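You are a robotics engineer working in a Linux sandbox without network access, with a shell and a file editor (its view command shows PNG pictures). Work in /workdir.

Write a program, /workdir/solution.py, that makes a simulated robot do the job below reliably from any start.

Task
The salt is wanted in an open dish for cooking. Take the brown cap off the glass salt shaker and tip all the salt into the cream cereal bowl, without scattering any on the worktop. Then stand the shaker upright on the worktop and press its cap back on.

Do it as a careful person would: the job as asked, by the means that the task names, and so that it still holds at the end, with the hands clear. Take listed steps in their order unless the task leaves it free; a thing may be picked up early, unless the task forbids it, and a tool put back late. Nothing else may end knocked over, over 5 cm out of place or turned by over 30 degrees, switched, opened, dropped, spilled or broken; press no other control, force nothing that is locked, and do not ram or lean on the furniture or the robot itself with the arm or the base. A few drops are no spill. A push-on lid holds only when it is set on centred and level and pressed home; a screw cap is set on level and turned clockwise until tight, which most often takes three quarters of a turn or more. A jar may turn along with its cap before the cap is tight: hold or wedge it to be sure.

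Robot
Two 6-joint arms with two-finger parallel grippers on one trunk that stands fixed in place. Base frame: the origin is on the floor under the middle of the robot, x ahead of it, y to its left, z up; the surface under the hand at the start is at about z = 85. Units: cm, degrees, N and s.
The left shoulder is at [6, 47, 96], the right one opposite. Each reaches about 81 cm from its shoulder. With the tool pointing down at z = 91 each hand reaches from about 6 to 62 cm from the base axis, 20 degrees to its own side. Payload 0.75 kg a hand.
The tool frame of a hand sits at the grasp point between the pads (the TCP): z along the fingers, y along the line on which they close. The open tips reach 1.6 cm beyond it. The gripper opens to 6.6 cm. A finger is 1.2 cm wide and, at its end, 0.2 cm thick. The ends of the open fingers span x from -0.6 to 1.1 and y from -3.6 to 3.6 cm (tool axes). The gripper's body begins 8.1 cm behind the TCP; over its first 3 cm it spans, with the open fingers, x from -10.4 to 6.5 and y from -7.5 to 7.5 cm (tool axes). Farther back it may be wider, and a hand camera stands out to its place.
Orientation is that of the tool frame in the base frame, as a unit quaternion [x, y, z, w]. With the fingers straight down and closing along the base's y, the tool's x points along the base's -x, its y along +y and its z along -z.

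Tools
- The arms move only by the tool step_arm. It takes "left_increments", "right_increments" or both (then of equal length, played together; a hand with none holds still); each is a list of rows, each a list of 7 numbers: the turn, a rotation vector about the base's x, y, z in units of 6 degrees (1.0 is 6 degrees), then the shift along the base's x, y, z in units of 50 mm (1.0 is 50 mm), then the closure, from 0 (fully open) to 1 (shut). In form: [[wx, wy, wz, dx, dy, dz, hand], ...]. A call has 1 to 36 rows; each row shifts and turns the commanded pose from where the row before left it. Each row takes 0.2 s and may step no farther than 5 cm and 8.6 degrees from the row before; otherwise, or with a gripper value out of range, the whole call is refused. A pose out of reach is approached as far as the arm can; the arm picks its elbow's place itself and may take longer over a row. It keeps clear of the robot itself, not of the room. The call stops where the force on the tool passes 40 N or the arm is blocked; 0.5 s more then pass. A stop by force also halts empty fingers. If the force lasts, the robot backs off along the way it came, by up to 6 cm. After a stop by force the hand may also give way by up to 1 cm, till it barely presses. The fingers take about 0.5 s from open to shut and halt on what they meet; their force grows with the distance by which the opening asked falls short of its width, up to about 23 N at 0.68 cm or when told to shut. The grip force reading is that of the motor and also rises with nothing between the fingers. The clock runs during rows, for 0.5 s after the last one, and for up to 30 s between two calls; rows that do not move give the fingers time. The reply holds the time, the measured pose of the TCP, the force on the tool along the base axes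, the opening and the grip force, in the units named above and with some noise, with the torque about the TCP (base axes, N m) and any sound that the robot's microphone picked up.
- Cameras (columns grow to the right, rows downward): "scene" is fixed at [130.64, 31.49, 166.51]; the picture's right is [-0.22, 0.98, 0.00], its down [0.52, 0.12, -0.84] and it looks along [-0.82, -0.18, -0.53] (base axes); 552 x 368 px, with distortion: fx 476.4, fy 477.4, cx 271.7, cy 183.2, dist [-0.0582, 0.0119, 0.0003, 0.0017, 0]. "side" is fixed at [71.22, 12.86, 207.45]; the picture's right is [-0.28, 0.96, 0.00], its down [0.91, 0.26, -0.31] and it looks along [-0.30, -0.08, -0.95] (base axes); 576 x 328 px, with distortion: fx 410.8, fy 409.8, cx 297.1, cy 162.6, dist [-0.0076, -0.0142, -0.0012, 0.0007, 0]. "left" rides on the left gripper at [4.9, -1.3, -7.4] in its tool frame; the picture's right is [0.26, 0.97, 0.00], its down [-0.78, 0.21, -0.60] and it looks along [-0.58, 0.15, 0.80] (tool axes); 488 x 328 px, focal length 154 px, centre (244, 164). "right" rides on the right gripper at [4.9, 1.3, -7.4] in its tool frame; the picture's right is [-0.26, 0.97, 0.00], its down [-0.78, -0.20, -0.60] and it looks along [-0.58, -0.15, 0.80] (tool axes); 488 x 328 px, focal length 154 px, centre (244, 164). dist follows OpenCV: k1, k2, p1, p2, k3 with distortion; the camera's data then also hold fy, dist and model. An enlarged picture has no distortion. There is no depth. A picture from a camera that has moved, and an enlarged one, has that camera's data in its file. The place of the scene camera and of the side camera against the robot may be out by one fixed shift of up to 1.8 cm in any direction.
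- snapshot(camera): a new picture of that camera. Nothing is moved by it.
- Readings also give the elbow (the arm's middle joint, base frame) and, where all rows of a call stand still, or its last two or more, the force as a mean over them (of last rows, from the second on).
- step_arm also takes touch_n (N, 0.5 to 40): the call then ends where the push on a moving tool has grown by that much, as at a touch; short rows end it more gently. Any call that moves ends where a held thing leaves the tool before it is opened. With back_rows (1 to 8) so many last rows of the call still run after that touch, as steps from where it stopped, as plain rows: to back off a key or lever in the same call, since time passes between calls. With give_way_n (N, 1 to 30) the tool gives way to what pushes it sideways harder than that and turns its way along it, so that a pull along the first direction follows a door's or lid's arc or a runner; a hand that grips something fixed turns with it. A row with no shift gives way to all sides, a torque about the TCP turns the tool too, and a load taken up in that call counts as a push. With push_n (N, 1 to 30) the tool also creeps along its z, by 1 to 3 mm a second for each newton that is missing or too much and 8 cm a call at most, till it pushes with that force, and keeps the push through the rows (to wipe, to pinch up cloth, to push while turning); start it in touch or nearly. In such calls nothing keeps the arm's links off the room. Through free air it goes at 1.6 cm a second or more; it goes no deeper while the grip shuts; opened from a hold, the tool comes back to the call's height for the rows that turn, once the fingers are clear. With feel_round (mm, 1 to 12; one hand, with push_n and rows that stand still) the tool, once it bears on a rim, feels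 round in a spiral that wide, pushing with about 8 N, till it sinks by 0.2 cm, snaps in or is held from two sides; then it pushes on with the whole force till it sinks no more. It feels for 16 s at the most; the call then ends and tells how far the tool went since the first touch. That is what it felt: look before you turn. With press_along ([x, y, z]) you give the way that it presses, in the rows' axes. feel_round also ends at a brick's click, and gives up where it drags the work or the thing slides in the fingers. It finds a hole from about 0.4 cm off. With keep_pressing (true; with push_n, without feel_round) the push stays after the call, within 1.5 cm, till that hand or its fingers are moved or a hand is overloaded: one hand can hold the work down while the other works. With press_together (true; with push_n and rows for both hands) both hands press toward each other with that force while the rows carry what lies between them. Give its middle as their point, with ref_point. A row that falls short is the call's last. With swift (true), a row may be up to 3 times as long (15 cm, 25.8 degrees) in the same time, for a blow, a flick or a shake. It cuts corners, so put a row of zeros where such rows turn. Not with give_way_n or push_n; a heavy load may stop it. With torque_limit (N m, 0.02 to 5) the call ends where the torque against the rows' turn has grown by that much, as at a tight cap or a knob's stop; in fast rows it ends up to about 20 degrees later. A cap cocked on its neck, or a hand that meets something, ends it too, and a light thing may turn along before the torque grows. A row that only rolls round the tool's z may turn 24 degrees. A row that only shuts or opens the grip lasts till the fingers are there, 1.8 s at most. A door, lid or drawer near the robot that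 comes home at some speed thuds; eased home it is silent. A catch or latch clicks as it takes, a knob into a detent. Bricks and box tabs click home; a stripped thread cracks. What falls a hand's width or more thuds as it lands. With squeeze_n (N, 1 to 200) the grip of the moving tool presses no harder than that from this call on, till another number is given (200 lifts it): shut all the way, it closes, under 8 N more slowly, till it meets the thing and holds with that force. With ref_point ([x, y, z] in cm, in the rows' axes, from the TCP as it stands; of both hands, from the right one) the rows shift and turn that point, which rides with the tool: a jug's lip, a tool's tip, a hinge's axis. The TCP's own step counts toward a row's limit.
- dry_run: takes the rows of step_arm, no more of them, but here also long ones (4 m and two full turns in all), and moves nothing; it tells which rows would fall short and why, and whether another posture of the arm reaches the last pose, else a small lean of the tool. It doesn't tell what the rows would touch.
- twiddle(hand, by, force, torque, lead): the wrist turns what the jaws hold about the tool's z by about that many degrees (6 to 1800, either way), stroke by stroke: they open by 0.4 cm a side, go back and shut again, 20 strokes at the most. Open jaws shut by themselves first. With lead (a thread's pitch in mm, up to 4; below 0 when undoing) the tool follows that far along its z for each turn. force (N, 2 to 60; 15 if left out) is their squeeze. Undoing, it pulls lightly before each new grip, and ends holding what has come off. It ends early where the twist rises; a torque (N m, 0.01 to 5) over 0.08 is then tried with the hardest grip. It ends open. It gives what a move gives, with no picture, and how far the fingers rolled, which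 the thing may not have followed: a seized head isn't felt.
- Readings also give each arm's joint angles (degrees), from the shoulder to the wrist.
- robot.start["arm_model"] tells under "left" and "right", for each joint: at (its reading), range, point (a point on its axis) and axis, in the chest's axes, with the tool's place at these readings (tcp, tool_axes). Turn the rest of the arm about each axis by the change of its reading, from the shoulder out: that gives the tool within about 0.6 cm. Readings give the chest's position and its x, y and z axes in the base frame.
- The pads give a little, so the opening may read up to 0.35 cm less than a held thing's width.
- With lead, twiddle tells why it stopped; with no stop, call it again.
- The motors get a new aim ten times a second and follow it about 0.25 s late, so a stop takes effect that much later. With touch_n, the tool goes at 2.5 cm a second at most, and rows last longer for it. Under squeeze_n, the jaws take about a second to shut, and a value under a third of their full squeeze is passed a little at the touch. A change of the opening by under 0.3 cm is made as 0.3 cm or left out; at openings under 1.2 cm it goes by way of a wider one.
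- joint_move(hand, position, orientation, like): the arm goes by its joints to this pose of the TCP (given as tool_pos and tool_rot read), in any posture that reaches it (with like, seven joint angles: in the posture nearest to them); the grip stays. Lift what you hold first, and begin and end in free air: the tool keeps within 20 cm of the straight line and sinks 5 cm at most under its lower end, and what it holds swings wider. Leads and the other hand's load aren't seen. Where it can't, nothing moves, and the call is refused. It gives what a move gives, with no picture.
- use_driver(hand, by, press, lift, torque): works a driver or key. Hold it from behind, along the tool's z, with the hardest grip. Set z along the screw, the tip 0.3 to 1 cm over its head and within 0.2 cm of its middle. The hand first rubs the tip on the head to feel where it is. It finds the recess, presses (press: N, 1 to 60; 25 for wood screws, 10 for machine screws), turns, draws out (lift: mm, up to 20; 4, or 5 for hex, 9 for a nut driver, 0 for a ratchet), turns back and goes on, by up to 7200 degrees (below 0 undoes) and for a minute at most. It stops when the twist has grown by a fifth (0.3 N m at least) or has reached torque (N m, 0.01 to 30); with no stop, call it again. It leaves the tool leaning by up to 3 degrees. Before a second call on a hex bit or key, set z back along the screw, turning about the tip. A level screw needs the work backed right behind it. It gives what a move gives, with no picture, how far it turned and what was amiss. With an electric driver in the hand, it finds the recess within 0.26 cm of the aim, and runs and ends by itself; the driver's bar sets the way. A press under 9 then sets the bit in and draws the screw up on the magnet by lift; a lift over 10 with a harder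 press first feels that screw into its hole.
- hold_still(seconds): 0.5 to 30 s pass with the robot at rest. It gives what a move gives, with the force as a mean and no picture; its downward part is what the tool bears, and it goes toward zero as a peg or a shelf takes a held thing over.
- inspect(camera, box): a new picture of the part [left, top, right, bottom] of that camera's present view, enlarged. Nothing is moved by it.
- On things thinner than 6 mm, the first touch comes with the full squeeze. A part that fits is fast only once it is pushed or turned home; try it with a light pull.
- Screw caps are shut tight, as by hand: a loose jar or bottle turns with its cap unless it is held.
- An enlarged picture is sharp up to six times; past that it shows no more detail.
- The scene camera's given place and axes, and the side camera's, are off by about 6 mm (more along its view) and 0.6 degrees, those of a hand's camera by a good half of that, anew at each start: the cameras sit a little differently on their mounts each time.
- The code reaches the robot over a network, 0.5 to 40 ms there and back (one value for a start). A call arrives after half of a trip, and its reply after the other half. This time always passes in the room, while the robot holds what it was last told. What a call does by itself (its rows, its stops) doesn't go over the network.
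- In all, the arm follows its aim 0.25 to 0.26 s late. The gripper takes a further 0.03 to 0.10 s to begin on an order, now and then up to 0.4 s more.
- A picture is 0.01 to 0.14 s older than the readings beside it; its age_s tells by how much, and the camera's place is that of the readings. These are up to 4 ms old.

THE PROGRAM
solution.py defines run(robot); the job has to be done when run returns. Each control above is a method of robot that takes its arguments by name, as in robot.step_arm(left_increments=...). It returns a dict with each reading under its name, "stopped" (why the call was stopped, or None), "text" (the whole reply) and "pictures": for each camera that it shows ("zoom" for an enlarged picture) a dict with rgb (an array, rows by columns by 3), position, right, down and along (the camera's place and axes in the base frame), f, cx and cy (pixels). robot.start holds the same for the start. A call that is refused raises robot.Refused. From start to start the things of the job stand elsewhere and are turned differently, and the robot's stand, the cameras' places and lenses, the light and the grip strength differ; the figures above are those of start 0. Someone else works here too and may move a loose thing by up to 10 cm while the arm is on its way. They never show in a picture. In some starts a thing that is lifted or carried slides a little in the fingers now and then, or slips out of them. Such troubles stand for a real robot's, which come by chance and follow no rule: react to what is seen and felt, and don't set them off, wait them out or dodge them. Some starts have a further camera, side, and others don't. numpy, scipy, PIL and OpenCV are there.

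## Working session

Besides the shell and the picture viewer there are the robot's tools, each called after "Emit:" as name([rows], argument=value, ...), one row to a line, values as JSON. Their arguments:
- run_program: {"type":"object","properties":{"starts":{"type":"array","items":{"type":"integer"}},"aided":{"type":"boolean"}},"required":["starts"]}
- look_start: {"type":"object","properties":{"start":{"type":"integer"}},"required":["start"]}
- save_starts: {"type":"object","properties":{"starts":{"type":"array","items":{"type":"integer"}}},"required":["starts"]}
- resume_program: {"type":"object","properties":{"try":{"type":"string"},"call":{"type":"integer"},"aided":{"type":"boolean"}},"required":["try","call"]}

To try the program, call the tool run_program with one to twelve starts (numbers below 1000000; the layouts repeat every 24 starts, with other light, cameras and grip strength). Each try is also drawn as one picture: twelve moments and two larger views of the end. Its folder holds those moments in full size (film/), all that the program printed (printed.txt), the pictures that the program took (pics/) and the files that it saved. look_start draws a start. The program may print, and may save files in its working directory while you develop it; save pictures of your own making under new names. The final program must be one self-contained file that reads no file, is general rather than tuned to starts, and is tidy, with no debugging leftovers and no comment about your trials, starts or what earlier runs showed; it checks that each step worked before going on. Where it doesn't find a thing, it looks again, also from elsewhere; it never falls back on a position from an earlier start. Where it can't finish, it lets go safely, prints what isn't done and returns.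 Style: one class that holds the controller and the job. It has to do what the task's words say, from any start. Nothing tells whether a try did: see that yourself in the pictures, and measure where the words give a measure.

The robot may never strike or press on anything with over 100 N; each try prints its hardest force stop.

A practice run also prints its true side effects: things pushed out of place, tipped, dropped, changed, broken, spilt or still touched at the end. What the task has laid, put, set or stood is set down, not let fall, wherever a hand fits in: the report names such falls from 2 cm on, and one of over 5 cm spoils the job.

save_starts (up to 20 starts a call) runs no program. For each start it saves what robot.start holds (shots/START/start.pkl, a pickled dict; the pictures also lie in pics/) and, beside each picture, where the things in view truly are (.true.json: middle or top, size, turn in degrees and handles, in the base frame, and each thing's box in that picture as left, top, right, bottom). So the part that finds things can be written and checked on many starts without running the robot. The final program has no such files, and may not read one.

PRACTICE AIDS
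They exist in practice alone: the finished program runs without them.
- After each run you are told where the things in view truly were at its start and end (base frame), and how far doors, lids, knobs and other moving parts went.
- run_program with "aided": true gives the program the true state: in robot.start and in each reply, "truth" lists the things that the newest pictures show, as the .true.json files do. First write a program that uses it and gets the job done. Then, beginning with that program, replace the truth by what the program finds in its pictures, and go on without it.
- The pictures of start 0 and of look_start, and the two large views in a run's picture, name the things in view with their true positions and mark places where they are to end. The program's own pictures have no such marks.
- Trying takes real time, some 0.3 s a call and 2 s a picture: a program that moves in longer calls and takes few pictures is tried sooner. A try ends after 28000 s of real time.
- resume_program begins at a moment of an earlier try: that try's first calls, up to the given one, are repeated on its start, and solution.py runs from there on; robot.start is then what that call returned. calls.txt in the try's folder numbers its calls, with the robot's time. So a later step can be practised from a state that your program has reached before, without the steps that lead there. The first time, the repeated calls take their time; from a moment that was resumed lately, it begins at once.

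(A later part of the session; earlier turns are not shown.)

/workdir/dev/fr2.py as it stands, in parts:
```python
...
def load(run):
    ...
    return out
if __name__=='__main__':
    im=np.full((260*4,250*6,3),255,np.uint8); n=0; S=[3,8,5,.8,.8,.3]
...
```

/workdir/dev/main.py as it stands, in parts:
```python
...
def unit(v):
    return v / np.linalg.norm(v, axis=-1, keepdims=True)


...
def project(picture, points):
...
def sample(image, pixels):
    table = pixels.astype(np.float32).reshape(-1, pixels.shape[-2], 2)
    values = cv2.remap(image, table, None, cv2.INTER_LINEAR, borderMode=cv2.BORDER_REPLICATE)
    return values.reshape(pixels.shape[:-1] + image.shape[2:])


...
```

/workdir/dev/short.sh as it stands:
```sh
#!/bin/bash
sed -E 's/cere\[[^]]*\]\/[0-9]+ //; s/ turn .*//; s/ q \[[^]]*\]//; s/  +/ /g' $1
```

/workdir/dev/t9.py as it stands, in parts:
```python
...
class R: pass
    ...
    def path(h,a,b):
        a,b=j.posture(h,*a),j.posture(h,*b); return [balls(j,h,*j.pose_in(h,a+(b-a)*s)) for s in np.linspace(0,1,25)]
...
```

View /workdir/runs/025_start6/film.png

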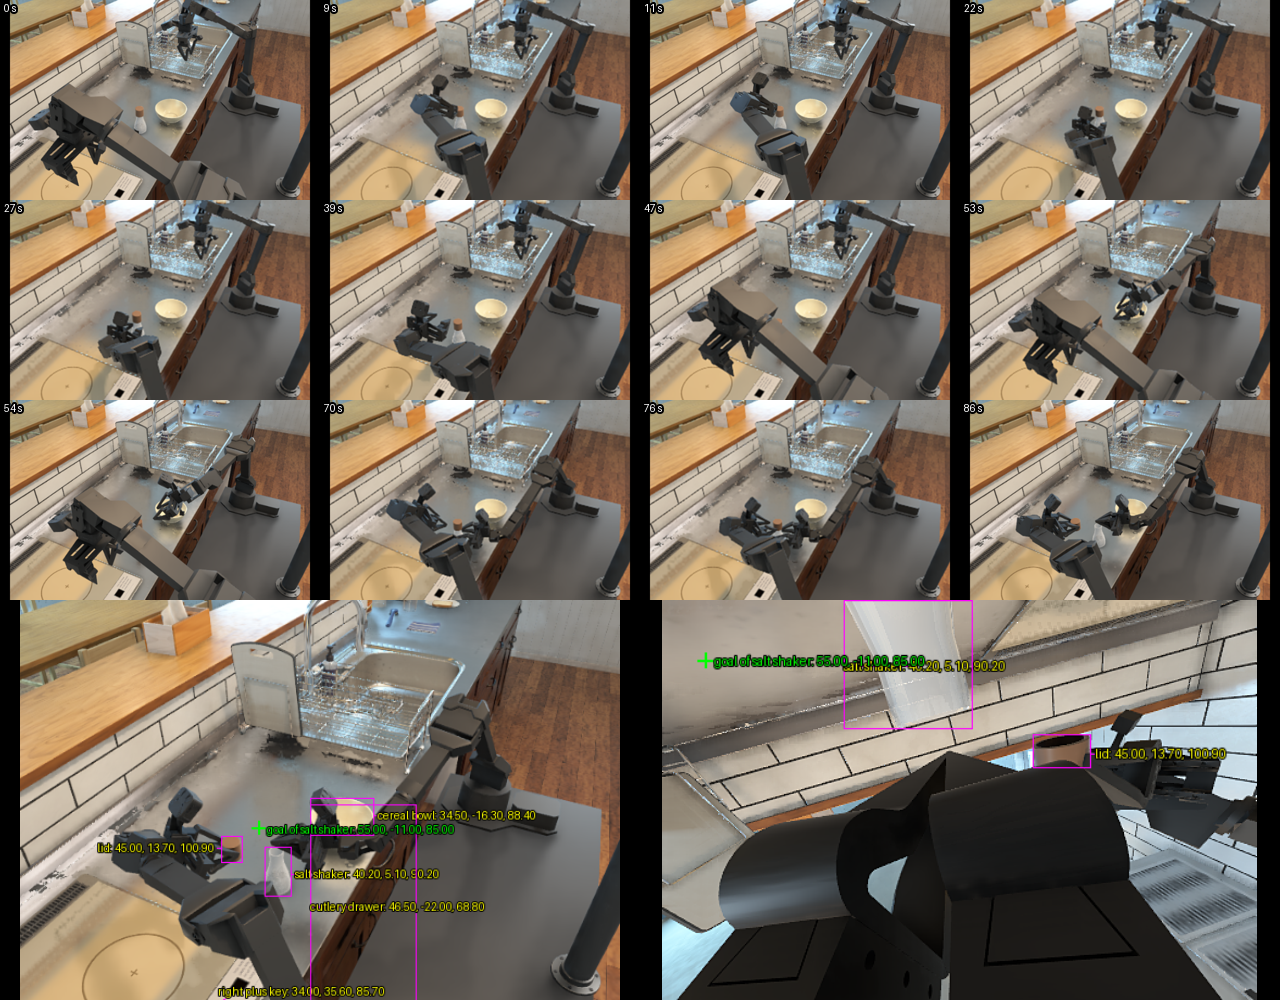

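```bash
cd /workdir && dev/short.sh runs/025_start6/log.txt | cut -c1-170 | sed -n '/> close_in left -95/,/> take_cap_off/p' | grep -v SCAN; grep "#10[0-9] step" runs/025_start6/log.txt; python3 - <<'EOF'
import pickle
for s in (6,4,1,17,0,5):
    M=pickle.load(open(f'/workdir/runs/025_start{s}/moves.pkl','rb'))
    print(s,[ (r['time_s'],r['right_gripper_width'],r['right_finger_force']) for k,r in M if 2<r['right_gripper_width']<5.5][::6], [ (r['left_gripper_width'],r['left_finger_force']) for k,r in M if 2<r['left_gripper_width']<5][::12])
EOF
```

```text
 9.8 > close_in left -95.16422462937248 (7.0, 12.0, 6.6) [43.52 -2.13 94.76] [ 0.01 -0.02 1. ]
 9.8 #18 step l n=5 [ 43.92 5.21 103.79] F [ 0. 0. -6.] w 6.59
 13.1 #19 step l n=9 [43.82 3.71 94.33] F [ 4. -3. 4.] w 6.59
 15.5 #20 step l n=1 [43.92 3.42 93.76] F [-15. 8. 4.] w 6.59
 16.2 #22 FIT8 capped_shape [43.14 -2.9 94.9 ] [ 0.9 -1.3] d [-0.38 -0.77 0.14] q 0.66 | salt[43.8, -2.7, 90.2]/0 lid[43.8, -2.7, 96.0]/0
 16.2 #23 step l n=3 [43.07 0.2 91.28] F [-14. 11. 6.] w 6.59
 17.4 #24 step l n=1 [43.52 0.08 91.54] F [-9. 6. -2.] w 6.59
 18.1 #26 FIT9 capped_shape [43.24 -2.84 95.04] [ 0.8 -1.1] d [0.1 0.06 0.14] q 0.65 | salt[43.8, -2.7, 90.2]/0 lid[43.8, -2.7, 96.0]/0
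 18.1 #27 step l n=2 [43.05 -2.21 90.58] F [-15. 13. 5.] w 6.59
 19.1 #28 step l n=1 [43.27 -2.38 90.78] F [-7. 5. -3.] w 6.59
 20.0 #29 step l n=1 [43.34 -2.29 90.78] F [ 9. -10. -8.] w 6.59
 20.7 #31 FIT10 capped_shape [43.27 -2.79 95.04] [ 0.7 -1.1] d [ 0.04 0.05 -0. ] q 0.64 | salt[43.8, -2.7, 90.2]/0 lid[43.8, -2.7, 96.0]/0
 20.7 #32 step l n=1 [43.39 -2.3 90.84] F [ 16. -12. -8.] w 6.59
 21.5 #33 step l n=1 [43.26 -2.29 90.96] F [10. -8. -9.] w 6.59
 22.2 #35 FIT11 capped_shape [43.28 -2.81 95.02] [ 0.7 -1.1] d [ 0.01 -0.03 -0.02] q 0.64 | salt[43.8, -2.7, 90.2]/0 lid[43.8, -2.7, 96.0]/0
 22.2 #36 step l n=5 [43.17 -2.28 91.03] F [ 6. -4. -2.] w 4.1
 24.1 #37 step l n=3 [43.22 -2.44 94.1 ] F [ -1. 2. -10.] w 4.1
 25.2 #39 FIT12 capped_shape [43.27 -2.93 98.11] [ 1.1 -1.3] d [-0.09 0.04 0.02] q 0.65 | salt[43.7, -2.8, 93.3]/0 lid[43.8, -2.8, 99.2]/0
 25.2 > set_down left [39.63 5.22 95.02] [ 0.01 -0.02 1. ] -95.16422462937248
 25.2 #40 step l n=5 [39.97 5.61 94.95] F [ 15. -10. -10.] w 4.1
 26.8 #41 step l n=1 [39.31 5.83 94.54] F [ 3. -3. 3.] w 4.1
 27.5 #43 FIT13 capped_shape [39.28 5.36 98.55] [ 0.2 -1. ] d [-0.01 -0.01 -0.01] q 0.63 | salt[39.8, 5.4, 93.6]/1 lid[39.8, 5.4, 99.5]/1
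 27.5 #44 step l n=1 [39.56 5.62 93.88] F [-12. 7. 4.] w 4.1
 28.4 #46 FIT14 capped_shape [39.59 5.17 97.86] [ 0.8 -1.1] d [ 0.02 0.03 -0.03] q 0.63 | salt[40.1, 5.2, 93.0]/0 lid[40.1, 5.2, 98.8]/0
 28.4 #47 step l n=1 [39.69 5.65 92.34] F [ 4. -2. 5.] w 4.1
 29.2 #49 FIT15 capped_shape [39.69 5.18 96.32] [ 0.4 -0.9] d [-0. -0.03 0. ] q 0.63 | salt[40.2, 5.2, 91.4]/1 lid[40.2, 5.2, 97.3]/1
 29.2 > lower left [-0.01 0.02 -1. ] 4
 29.2 #50 step l n=2 [39.68 5.68 91.8 ] F [ 3. -2. 4.] w 4.1
 30.3 #51 step l n=2 [39.68 5.7 91.15] F [ 0. -1. 5.] w 4.1
 31.2 #52 step l n=2 [39.72 5.66 91.12] F [ 1. -1. 8.] w 4.1
 32.1 #53 step l n=2 [39.75 5.6 91.11] F [-7. 4. 13.] w 4.1
 33.0 #54 step l n=1 [39.63 5.59 91.13] F [ 3. -1. -9.] w 4.1
 34.0 > withdraw left
 34.0 #55 step l n=5 [39.62 5.59 91.13] F [-2. 2. -0.] w 6.0
 36.5 #56 step l n=10 [ 41.01 14.38 105.6 ] F [-0. -2. -9.] w 6.0
 39.0 > find_things
 39.0 > park left
 39.0 #57 step l n=35 [ 28.39 43.74 118.83] F [ 2. -0. -10.] w 6.0
 46.6 #58 step l n=1 [ 27.64 44.25 117.12] F [11. -3. 13.] w 6.0
 47.4 > park right
 47.4 #60 FIT16 capped_shape [39.46 5.44 95.98] [0. 0.1] d [ 0.16 0.04 -0.02] q 0.56 | salt[40.2, 5.2, 90.2]/0 lid[40.2, 5.2, 96.0]/0
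 47.4 #62 FIT17 capped_shape [42.53 27.3 96.03] [-0.2 -0.9] d [-0.07 0. 0.03] q 0.24 | salt[40.2, 5.2, 90.2]/0 lid[40.2, 5.2, 96.0]/0
 47.4 #63 FIT18 capped_shape [41.99 1.63 95.99] [-1.2 -0.1] d [ 0.29 0.13 -0.01] q 0.21 | salt[40.2, 5.2, 90.2]/0 lid[40.2, 5.2, 96.0]/0
 47.4 #64 FIT19 capped_shape [45.99 24.27 96.02] [1.5 1.6] d [0.39 0.27 0.02] q 0.18 | salt[40.2, 5.2, 90.2]/0 lid[40.2, 5.2, 96.0]/0
 47.4 > sight_shaker right 15.0
 47.4 #65 step r n=14 [ 31.49 3.19 103.47] F [ -3. -17. -2.] w 6.59
 52.4 #66 step r n=1 [ 31.74 3.53 104.02] F [ -4. -18. -4.] w 6.59
 53.1 #68 FIT20 capped_shape [39.29 5.86 96.02] [-1.3 -0.4] d [-0.37 -0.08 0.02] q 0.72 | salt[40.2, 5.2, 90.2]/0 lid[40.2, 5.2, 96.0]/0
 53.1 #70 FIT21 capped_shape [39.42 5.45 95.86] [-0. -0.2] d [ 0.42 0.05 -0.14] q 0.53 | salt[40.2, 5.2, 90.2]/0 lid[40.2, 5.2, 96.0]/0
 53.1 #72 FIT22 capped_shape [42.66 26.92 95.7 ] [-1.6 -0.7] d [-0.24 0.22 -0.3 ] q 0.21 | salt[40.2, 5.2, 90.2]/0 lid[40.2, 5.2, 96.0]/0
 53.1 #73 FIT23 capped_shape [67.73 16.83 96.18] [-0.3 -0.5] d [0.23 0.03 0.18] q 0.25 | salt[40.2, 5.2, 90.2]/0 lid[40.2, 5.2, 96.0]/0
 53.1 #74 FIT24 capped_shape [47.96 28.55 95.85] [1.1 0.3] d [-0.34 0.05 -0.15] q 0.21 | salt[40.2, 5.2, 90.2]/0 lid[40.2, 5.2, 96.0]/0
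 53.1 = sight_shaker (array([39.29, 5.86, 96.02]), array([-0.02, -0.01, 1. ]))
 53.1 > close_in right 15.0 (7.0, 12.0, 6.6) [39.29 5.86 96.02] [-0.02 -0.01 1. ]
 53.1 #75 step r n=5 [ 31.86 3.55 104.1 ] F [-4. -9. -1.] w 6.59
 56.5 #76 step r n=10 [34.11 4.41 94.7 ] F [1. 1. 6.] w 6.59
 59.1 #78 FIT25 capped_shape [38.97 6.25 95.49] [-0.2 -0.2] d [-0.32 0.39 -0.53] q 0.62 | salt[40.2, 5.2, 90.2]/0 lid[40.2, 5.2, 96.0]/0
 59.1 #79 step r n=3 [35.86 5.37 92.2 ] F [ -5. -15. 5.] w 6.59
 60.4 #80 step r n=1 [36.06 5.65 91.93] F [ -4. -16. 5.] w 6.59
 61.1 #82 FIT26 capped_shape [38.78 6.09 95.51] [-0.8 -0.4] d [-0.18 -0.16 0.02] q 0.63 | salt[40.2, 5.2, 90.2]/0 lid[40.2, 5.2, 96.0]/0
 61.1 #83 step r n=2 [38.47 6.06 91.34] F [ -5. -16. 5.] w 6.59
 62.1 #85 FIT27 capped_shape [38.74 5.99 95.46] [-1.1 -0.2] d [-0.05 -0.09 -0.05] q 0.64 | salt[40.2, 5.2, 90.2]/0 lid[40.2, 5.2, 96.0]/0
 62.1 #86 step r n=5 [38.52 6.21 91.31] F [-2. -8. 5.] w 4.14
 64.0 > take_cap_off
  76.9      #101 step l n=5 [40.23  5.91 96.11] q [  31.   36.   77.   65.   79. -108.] F [-0.  1.  4.] w 3.57
  78.7     #102 step l n=12 [ 40.37   5.48 100.91] q [  31.   33.   72.   64.   82. -101.] F [ -2.   1. -10.] w 3.57 heard: pop
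  81.7     #107 step l n=5 [ 45.05  14.49 101.77] q [  20.   34.   70.   62.   92. -105.] F [-22.   6.  -2.] w 3.57
  83.4     #108 step l n=1 [ 45.1   14.21 100.93] q [  20.   35.   69.   62.   93. -105.] F [-21.   8.  -2.] w 3.57
  84.1     #109 step r n=7 [38.72  6.16 98.19] q [ 74.  38.  79. -94.  57. 115.] F [2. 7. 2.] w 0.0 stopped in row 6 (right hand): the held thing left the tool; the commanded pose is now the measured one
6 [(64.0, 4.14, 33.2), (76.9, 4.12, 32.7)] [(4.1, 32.7), (3.57, 33.3)]
4 [(66.5, 3.67, 30.5), (79.2, 3.67, 30.8), (89.7, 3.67, 31.0)] [(3.74, 31.5), (3.57, 30.5)]
1 [(71.2, 3.72, 32.9), (85.1, 3.72, 32.4), (91.1, 3.72, 33.1), (105.1, 3.7, 32.0)] [(3.65, 33.0), (3.53, 33.2)]
17 [(24.2, 3.28, 29.0), (36.6, 3.28, 28.9), (44.4, 3.28, 28.9), (56.6, 3.28, 28.8), (79.6, 3.23, 29.1), (85.9, 3.21, 28.9)] [(3.53, 29.3), (3.53, 29.1), (3.53, 29.1), (3.57, 29.2)]
0 [(60.0, 3.74, 23.0), (72.4, 3.74, 22.7), (82.2, 3.74, 22.8), (106.9, 3.33, 22.8), (116.1, 3.14, 22.9)] [(3.68, 22.9), (3.52, 23.2), (3.52, 23.1), (3.52, 22.9), (3.55, 23.2)]
5 [(27.8, 3.42, 31.6), (41.8, 3.42, 30.9), (52.0, 3.39, 31.2), (62.8, 3.36, 31.4)] [(3.57, 30.8)]
```

```bash
cd /workdir && ls shots/6/pics; python3 - <<'EOF'
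from PIL import Image, ImageDraw
import pickle, numpy as np, json
ims=[]
S=(17,5,0,4,1,6)
im=Image.new('RGB',(3*488,4*328))
for i,s in enumerate(S):
    st=pickle.load(open(f'shots/{s}/start.pkl','rb'))
    for k,h in enumerate(('left','right')):
        p=st['pictures'][h]; x=Image.fromarray(p['rgb']); d=ImageDraw.Draw(x)
        from scipy.spatial.transform import Rotation as R
        A=R.from_quat(st[h+'_tool_rot']).as_matrix(); T=np.array(st[h+'_tool_pos'])
        print(s,h,((p['position']-T)@A).round(2),(p['along']@A).round(3),p['f'],p['cx'],p['cy'],x.size)
        for q in ([.6,3.3,1.6],[-.6,3.3,1.6],[.6,-3.3,1.6],[-.6,-3.3,1.6]):
            o=T+A@q-p['position']; z=o@p['along']; u,v=p['cx']+p['f']*(o@p['right'])/z,p['cy']+p['f']*(o@p['down'])/z
            d.ellipse([u-1.5,v-1.5,u+1.5,v+1.5],fill='red')
        d.text((5,5),f'{s} {h}',fill='red')
        x=x.crop((p['cx']-122,p['cy']-82,p['cx']+122,p['cy']+82)).resize((488,328),Image.LANCZOS)
        im.paste(x,((i%3)*488,((i//3)*2+k)*328))
im.save('dev/t.png')
EOF
```

```text
000_left.json
000_left.png
000_left.true.json
000_right.json
000_right.png
000_right.true.json
000_scene.json
000_scene.png
000_scene.true.json
000_side.json
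000_side.png
000_side.true.json
17 left [ 4.79 -1.26 -7.39] [-0.577  0.154  0.802] 153.8 244.0 164.0 (488, 328)
17 right [ 4.82  1.39 -7.38] [-0.578 -0.151  0.802] 153.8 244.0 164.0 (488, 328)
5 left [ 4.9  -1.27 -7.38] [-0.576  0.15   0.803] 153.8 244.0 164.0 (488, 328)
5 right [ 4.94  1.21 -7.37] [-0.577 -0.155  0.802] 153.8 244.0 164.0 (488, 328)
0 left [ 4.93 -1.28 -7.35] [-0.577  0.154  0.802] 153.8 244.0 164.0 (488, 328)
0 right [ 4.99  1.2  -7.4 ] [-0.577 -0.151  0.803] 153.8 244.0 164.0 (488, 328)
4 left [ 4.89 -1.29 -7.34] [-0.578  0.154  0.801] 153.8 244.0 164.0 (488, 328)
4 right [ 4.93  1.23 -7.39] [-0.579 -0.154  0.801] 153.8 244.0 164.0 (488, 328)
1 left [ 4.86 -1.35 -7.32] [-0.579  0.153  0.801] 153.8 244.0 164.0 (488, 328)
1 right [ 4.8   1.2  -7.39] [-0.579 -0.152  0.801] 153.8 244.0 164.0 (488, 328)
6 left [ 4.88 -1.28 -7.37] [-0.577  0.153  0.802] 153.8 244.0 164.0 (488, 328)
6 right [ 4.94  1.26 -7.4 ] [-0.578 -0.153  0.802] 153.8 244.0 164.0 (488, 328)
```

View /workdir/dev/t.png

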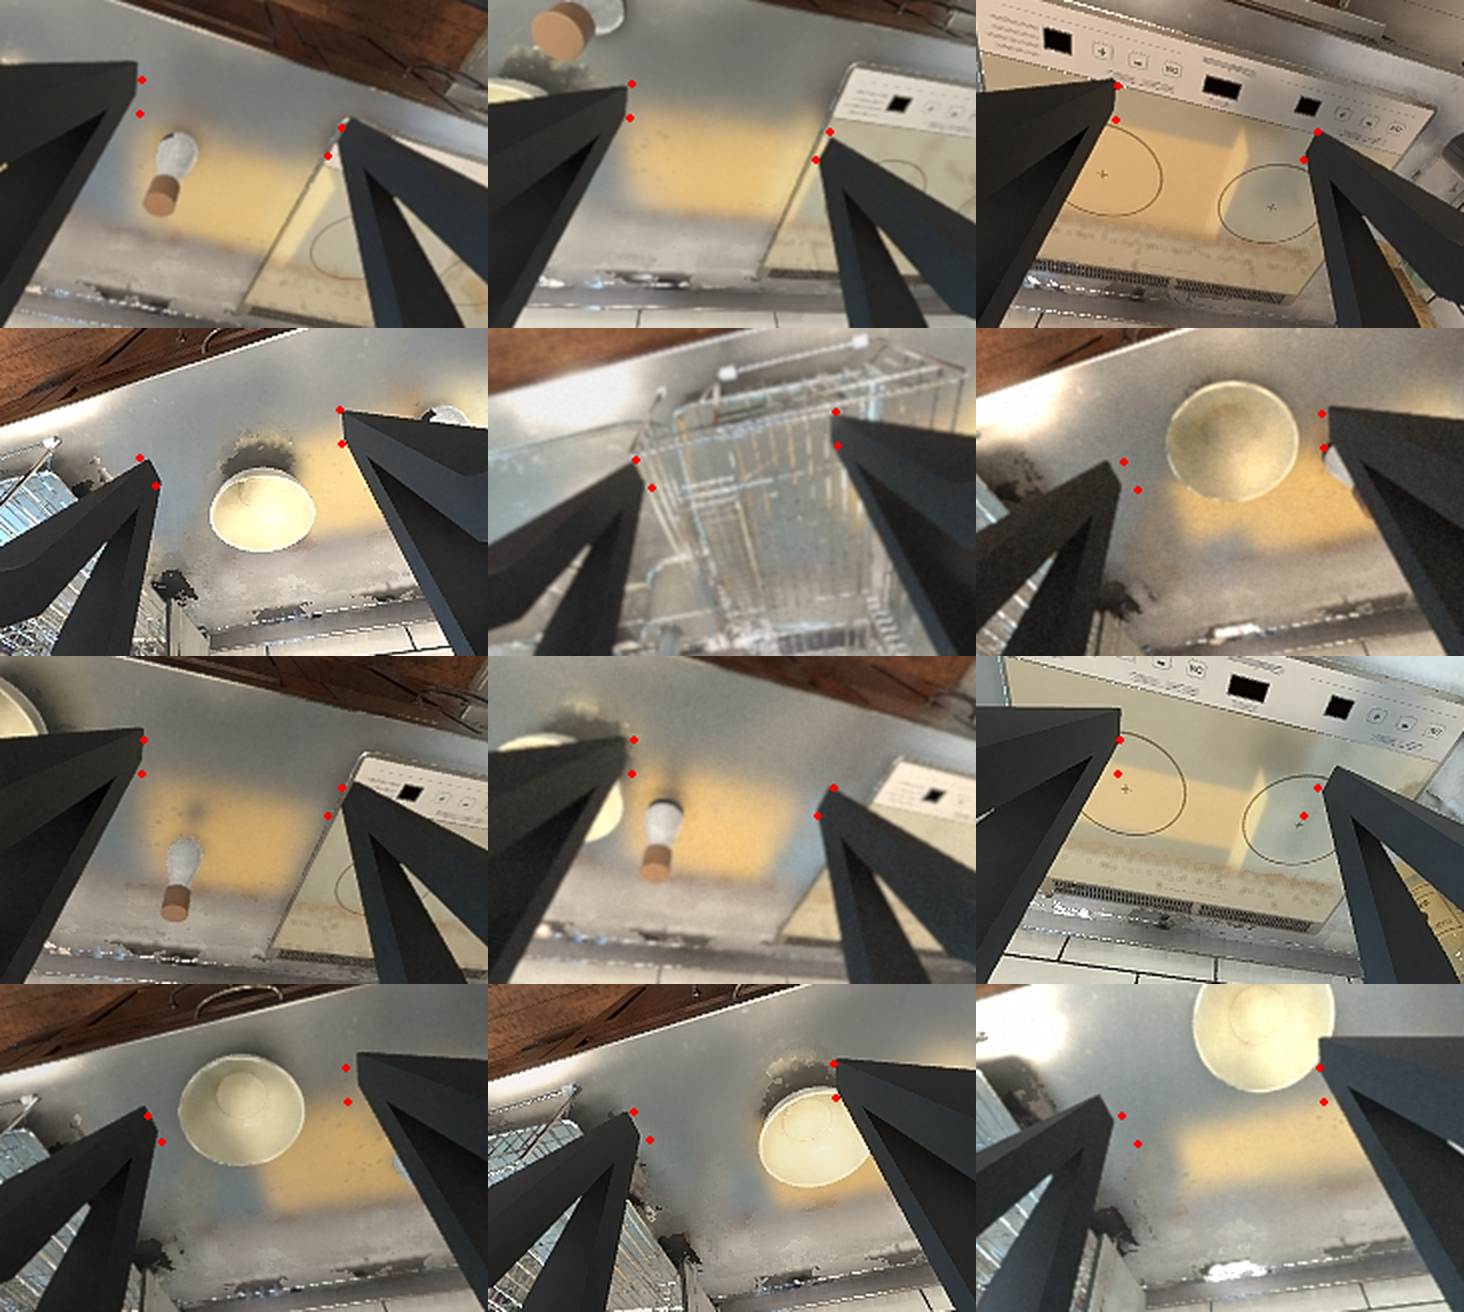

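```bash
cd /workdir && cat > dev/fing.py <<'EOF'
import sys,pickle,time; sys.path.insert(0,'dev')
from main import *
from scipy.optimize import minimize
from PIL import Image, ImageDraw
np.set_printoptions(precision=2,suppress=True,linewidth=200,legacy='1.25')
D=[]
for s in range(40):
    st=pickle.load(open(f'shots/{s}/start.pkl','rb'))
    for h in ('left','right'):
        D.append((s,h,st['pictures'][h],np.array(st[h+'_tool_pos']),Rotation.from_quat(st[h+'_tool_rot']).as_matrix(),st[h+'_gripper_width']))
def edges(P,w):
    # P: tip hi x, tip lo x, tip z, tip y extra, upper x at z=-3, lower x at -3, lower y at -3
    chain=np.array([[P[4],P[7],-3],[P[0],P[3],P[2]],[P[1],P[3],P[2]],[P[1],P[3]+0.2,P[2]],[P[5],P[6],-3]])
    pts=[];tan=[]
    for side in (1,-1):
        c=(chain+[0,w/2,0])*[1,side,1]
        for a,b,n in ((c[0],c[1],14),(c[1],c[2],10),(c[3],c[4],14)):
            t=np.linspace(.08,.92,n)[:,None]; pts.append(a+(b-a)*t); tan.append(np.tile((b-a)*side,(n,1)))
    return np.vstack(pts),np.vstack(tan)
def score(d,P,ds,blur,img=None):
    s,h,p,T,A,w=d
    pts,tan=edges(P,w)
    px=project(p,T+pts@A.T); n=unit((project(p,T+(pts+.01*tan)@A.T)-px)[:,::-1]*[1,-1])
    px=project(p,T+(pts+ds[:,None])@A.T)
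    key=(s,h,blur)
    if key not in C: C[key]=np.log(cv2.GaussianBlur(p['rgb'].astype(np.float32).mean(2),(0,0),blur)+10)
    L=C[key]
    c=sample(L,px+SG*n*blur)-sample(L,px-SG*n*blur)
    return (c/(np.abs(c)+0.5)).mean(-1)
C={}; SG=1
def calib(d,P,start=None):
    rng=np.random.default_rng(0); m=np.zeros(3) if start is None else start
    for sd,blur in ((.6,3),(.3,2),(.15,1.2),(.07,1.0),(.03,1.0))[0 if start is None else 3:]:
        ds=m+sd*rng.standard_normal((600,3)); sc=score(d,P,ds,blur); m=ds[np.argsort(-sc)[:10]].mean(0)
    return m,sc.max()
if __name__=='__main__':
    P=np.array([-.6,.6,1.6,0,-1.9,1.9,1.0,0])
    for SG in (1,-1): print(SG,[calib(d,P)[1].round(2) for d in D[:4]])
    SG=int(sys.argv[1]); 
    R=[calib(d,P)[0] for d in D]
    for it in range(6):
        R=np.array(R); R0=R-R.mean(0); P=P+np.array([1,1,0,0,1,1,0,0])*R.mean(0)[0]+np.array([0,0,1,0,0,0,0,0])*R.mean(0)[2]
        f=lambda x:-np.mean([score(d,x,r[None],2 if it<2 else 1.0)[0] for d,r in zip(D,R0)])
        r=minimize(f,P,method='Powell',options=dict(maxfev=500,xtol=.01,direc=np.eye(8)*.1)); P=r.x
        out=[calib(d,P) for d in D]; R=[o[0] for o in out]; print(it,P,-r.fun,np.mean(R,0),np.std(R,0),min(o[1] for o in out),flush=True)
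    pickle.dump((P,out),open('dev/fing.pkl','wb'))
    for d,o in zip(D,out):
        if d[0] in (17,5,0,4,1,6): print(d[0],d[1],o[0],round(o[1],2))
    im=Image.new('RGB',(3*488,4*328))
    for i,k in enumerate(np.argsort([o[1] for o in out])[[0,1,2,3,4,5,10,20,30,40,60,70]]):
        s,h,p,T,A,w=D[k]; x=Image.fromarray(p['rgb']).crop((122,100,366,264)).resize((488,328),Image.LANCZOS); dr=ImageDraw.Draw(x)
        for u,v in (project(p,T+(edges(P,w)[0]+out[k][0])@A.T)+.5-[122,100])*2: dr.ellipse([u-1,v-1,u+1,v+1],fill='red')
        dr.text((5,5),f'{s} {h} {out[k][0]} {out[k][1]:.2f}',fill='red'); im.paste(x,((i%3)*488,(i//3)*328))
    im.save('dev/t.png')
EOF
timeout 20 python3 dev/fing.py 1 | head -3
```

```text
1 [0.37, 0.34, 0.33, 0.33]
-1 [0.05, 0.05, 0.07, 0.06]
0 [ 0.27  1.08  0.93 -0.21 -1.12  2.01  1.4   0.17] 0.52033985 [-0.02 -0.02  0.1 ] [0.28 0.2  0.35] 0.46587408
```

```bash
cd /workdir && time python3 dev/fing.py 1
```

```text
1 [0.37, 0.34, 0.33, 0.33]
-1 [0.05, 0.05, 0.07, 0.06]
0 [ 0.27  1.08  0.93 -0.21 -1.12  2.01  1.4   0.17] 0.52033985 [-0.02 -0.02  0.1 ] [0.28 0.2  0.35] 0.46587408
1 [ 0.24  1.06  0.99 -0.18 -1.14  1.93  1.64  0.17] 0.56056327 [-0.01 -0.02  0.1 ] [0.28 0.2  0.35] 0.46763736
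2 [ 0.2   1.07  1.07 -0.18 -1.18  1.94  1.64  0.17] 0.539224 [ 0.   -0.02 -0.  ] [0.28 0.2  0.35] 0.46730745
3 [ 0.2   1.07  1.07 -0.18 -1.18  1.94  1.64  0.17] 0.5395583 [ 0.   -0.02  0.  ] [0.28 0.2  0.35] 0.46727768
4 [ 0.21  1.07  1.07 -0.18 -1.18  1.94  1.64  0.17] 0.539523 [ 0.   -0.02  0.  ] [0.28 0.2  0.35] 0.46706536
5 [ 0.21  1.07  1.07 -0.18 -1.18  1.94  1.64  0.18] 0.53950244 [ 0.   -0.02  0.  ] [0.28 0.2  0.35] 0.46705672
0 left [-0.1  -0.2  -0.03] 0.59
0 right [ 0.34  0.01 -0.85] 0.5
1 left [-0.2  -0.31 -0.11] 0.51
1 right [-0.01  0.02 -0.25] 0.53
4 left [ 0.22 -0.04 -0.28] 0.57
4 right [ 0.25  0.27 -0.3 ] 0.53
5 left [-0.25 -0.19 -0.26] 0.55
5 right [-0.3  -0.11  0.04] 0.5
6 left [ 0.7  -0.08 -0.21] 0.56
6 right [ 0.82 -0.05 -0.42] 0.48
17 left [ 0.33 -0.23 -0.28] 0.53
17 right [-0.44  0.19  0.3 ] 0.57
real	0m36.493s
user	0m34.449s
sys	0m2.203s
```

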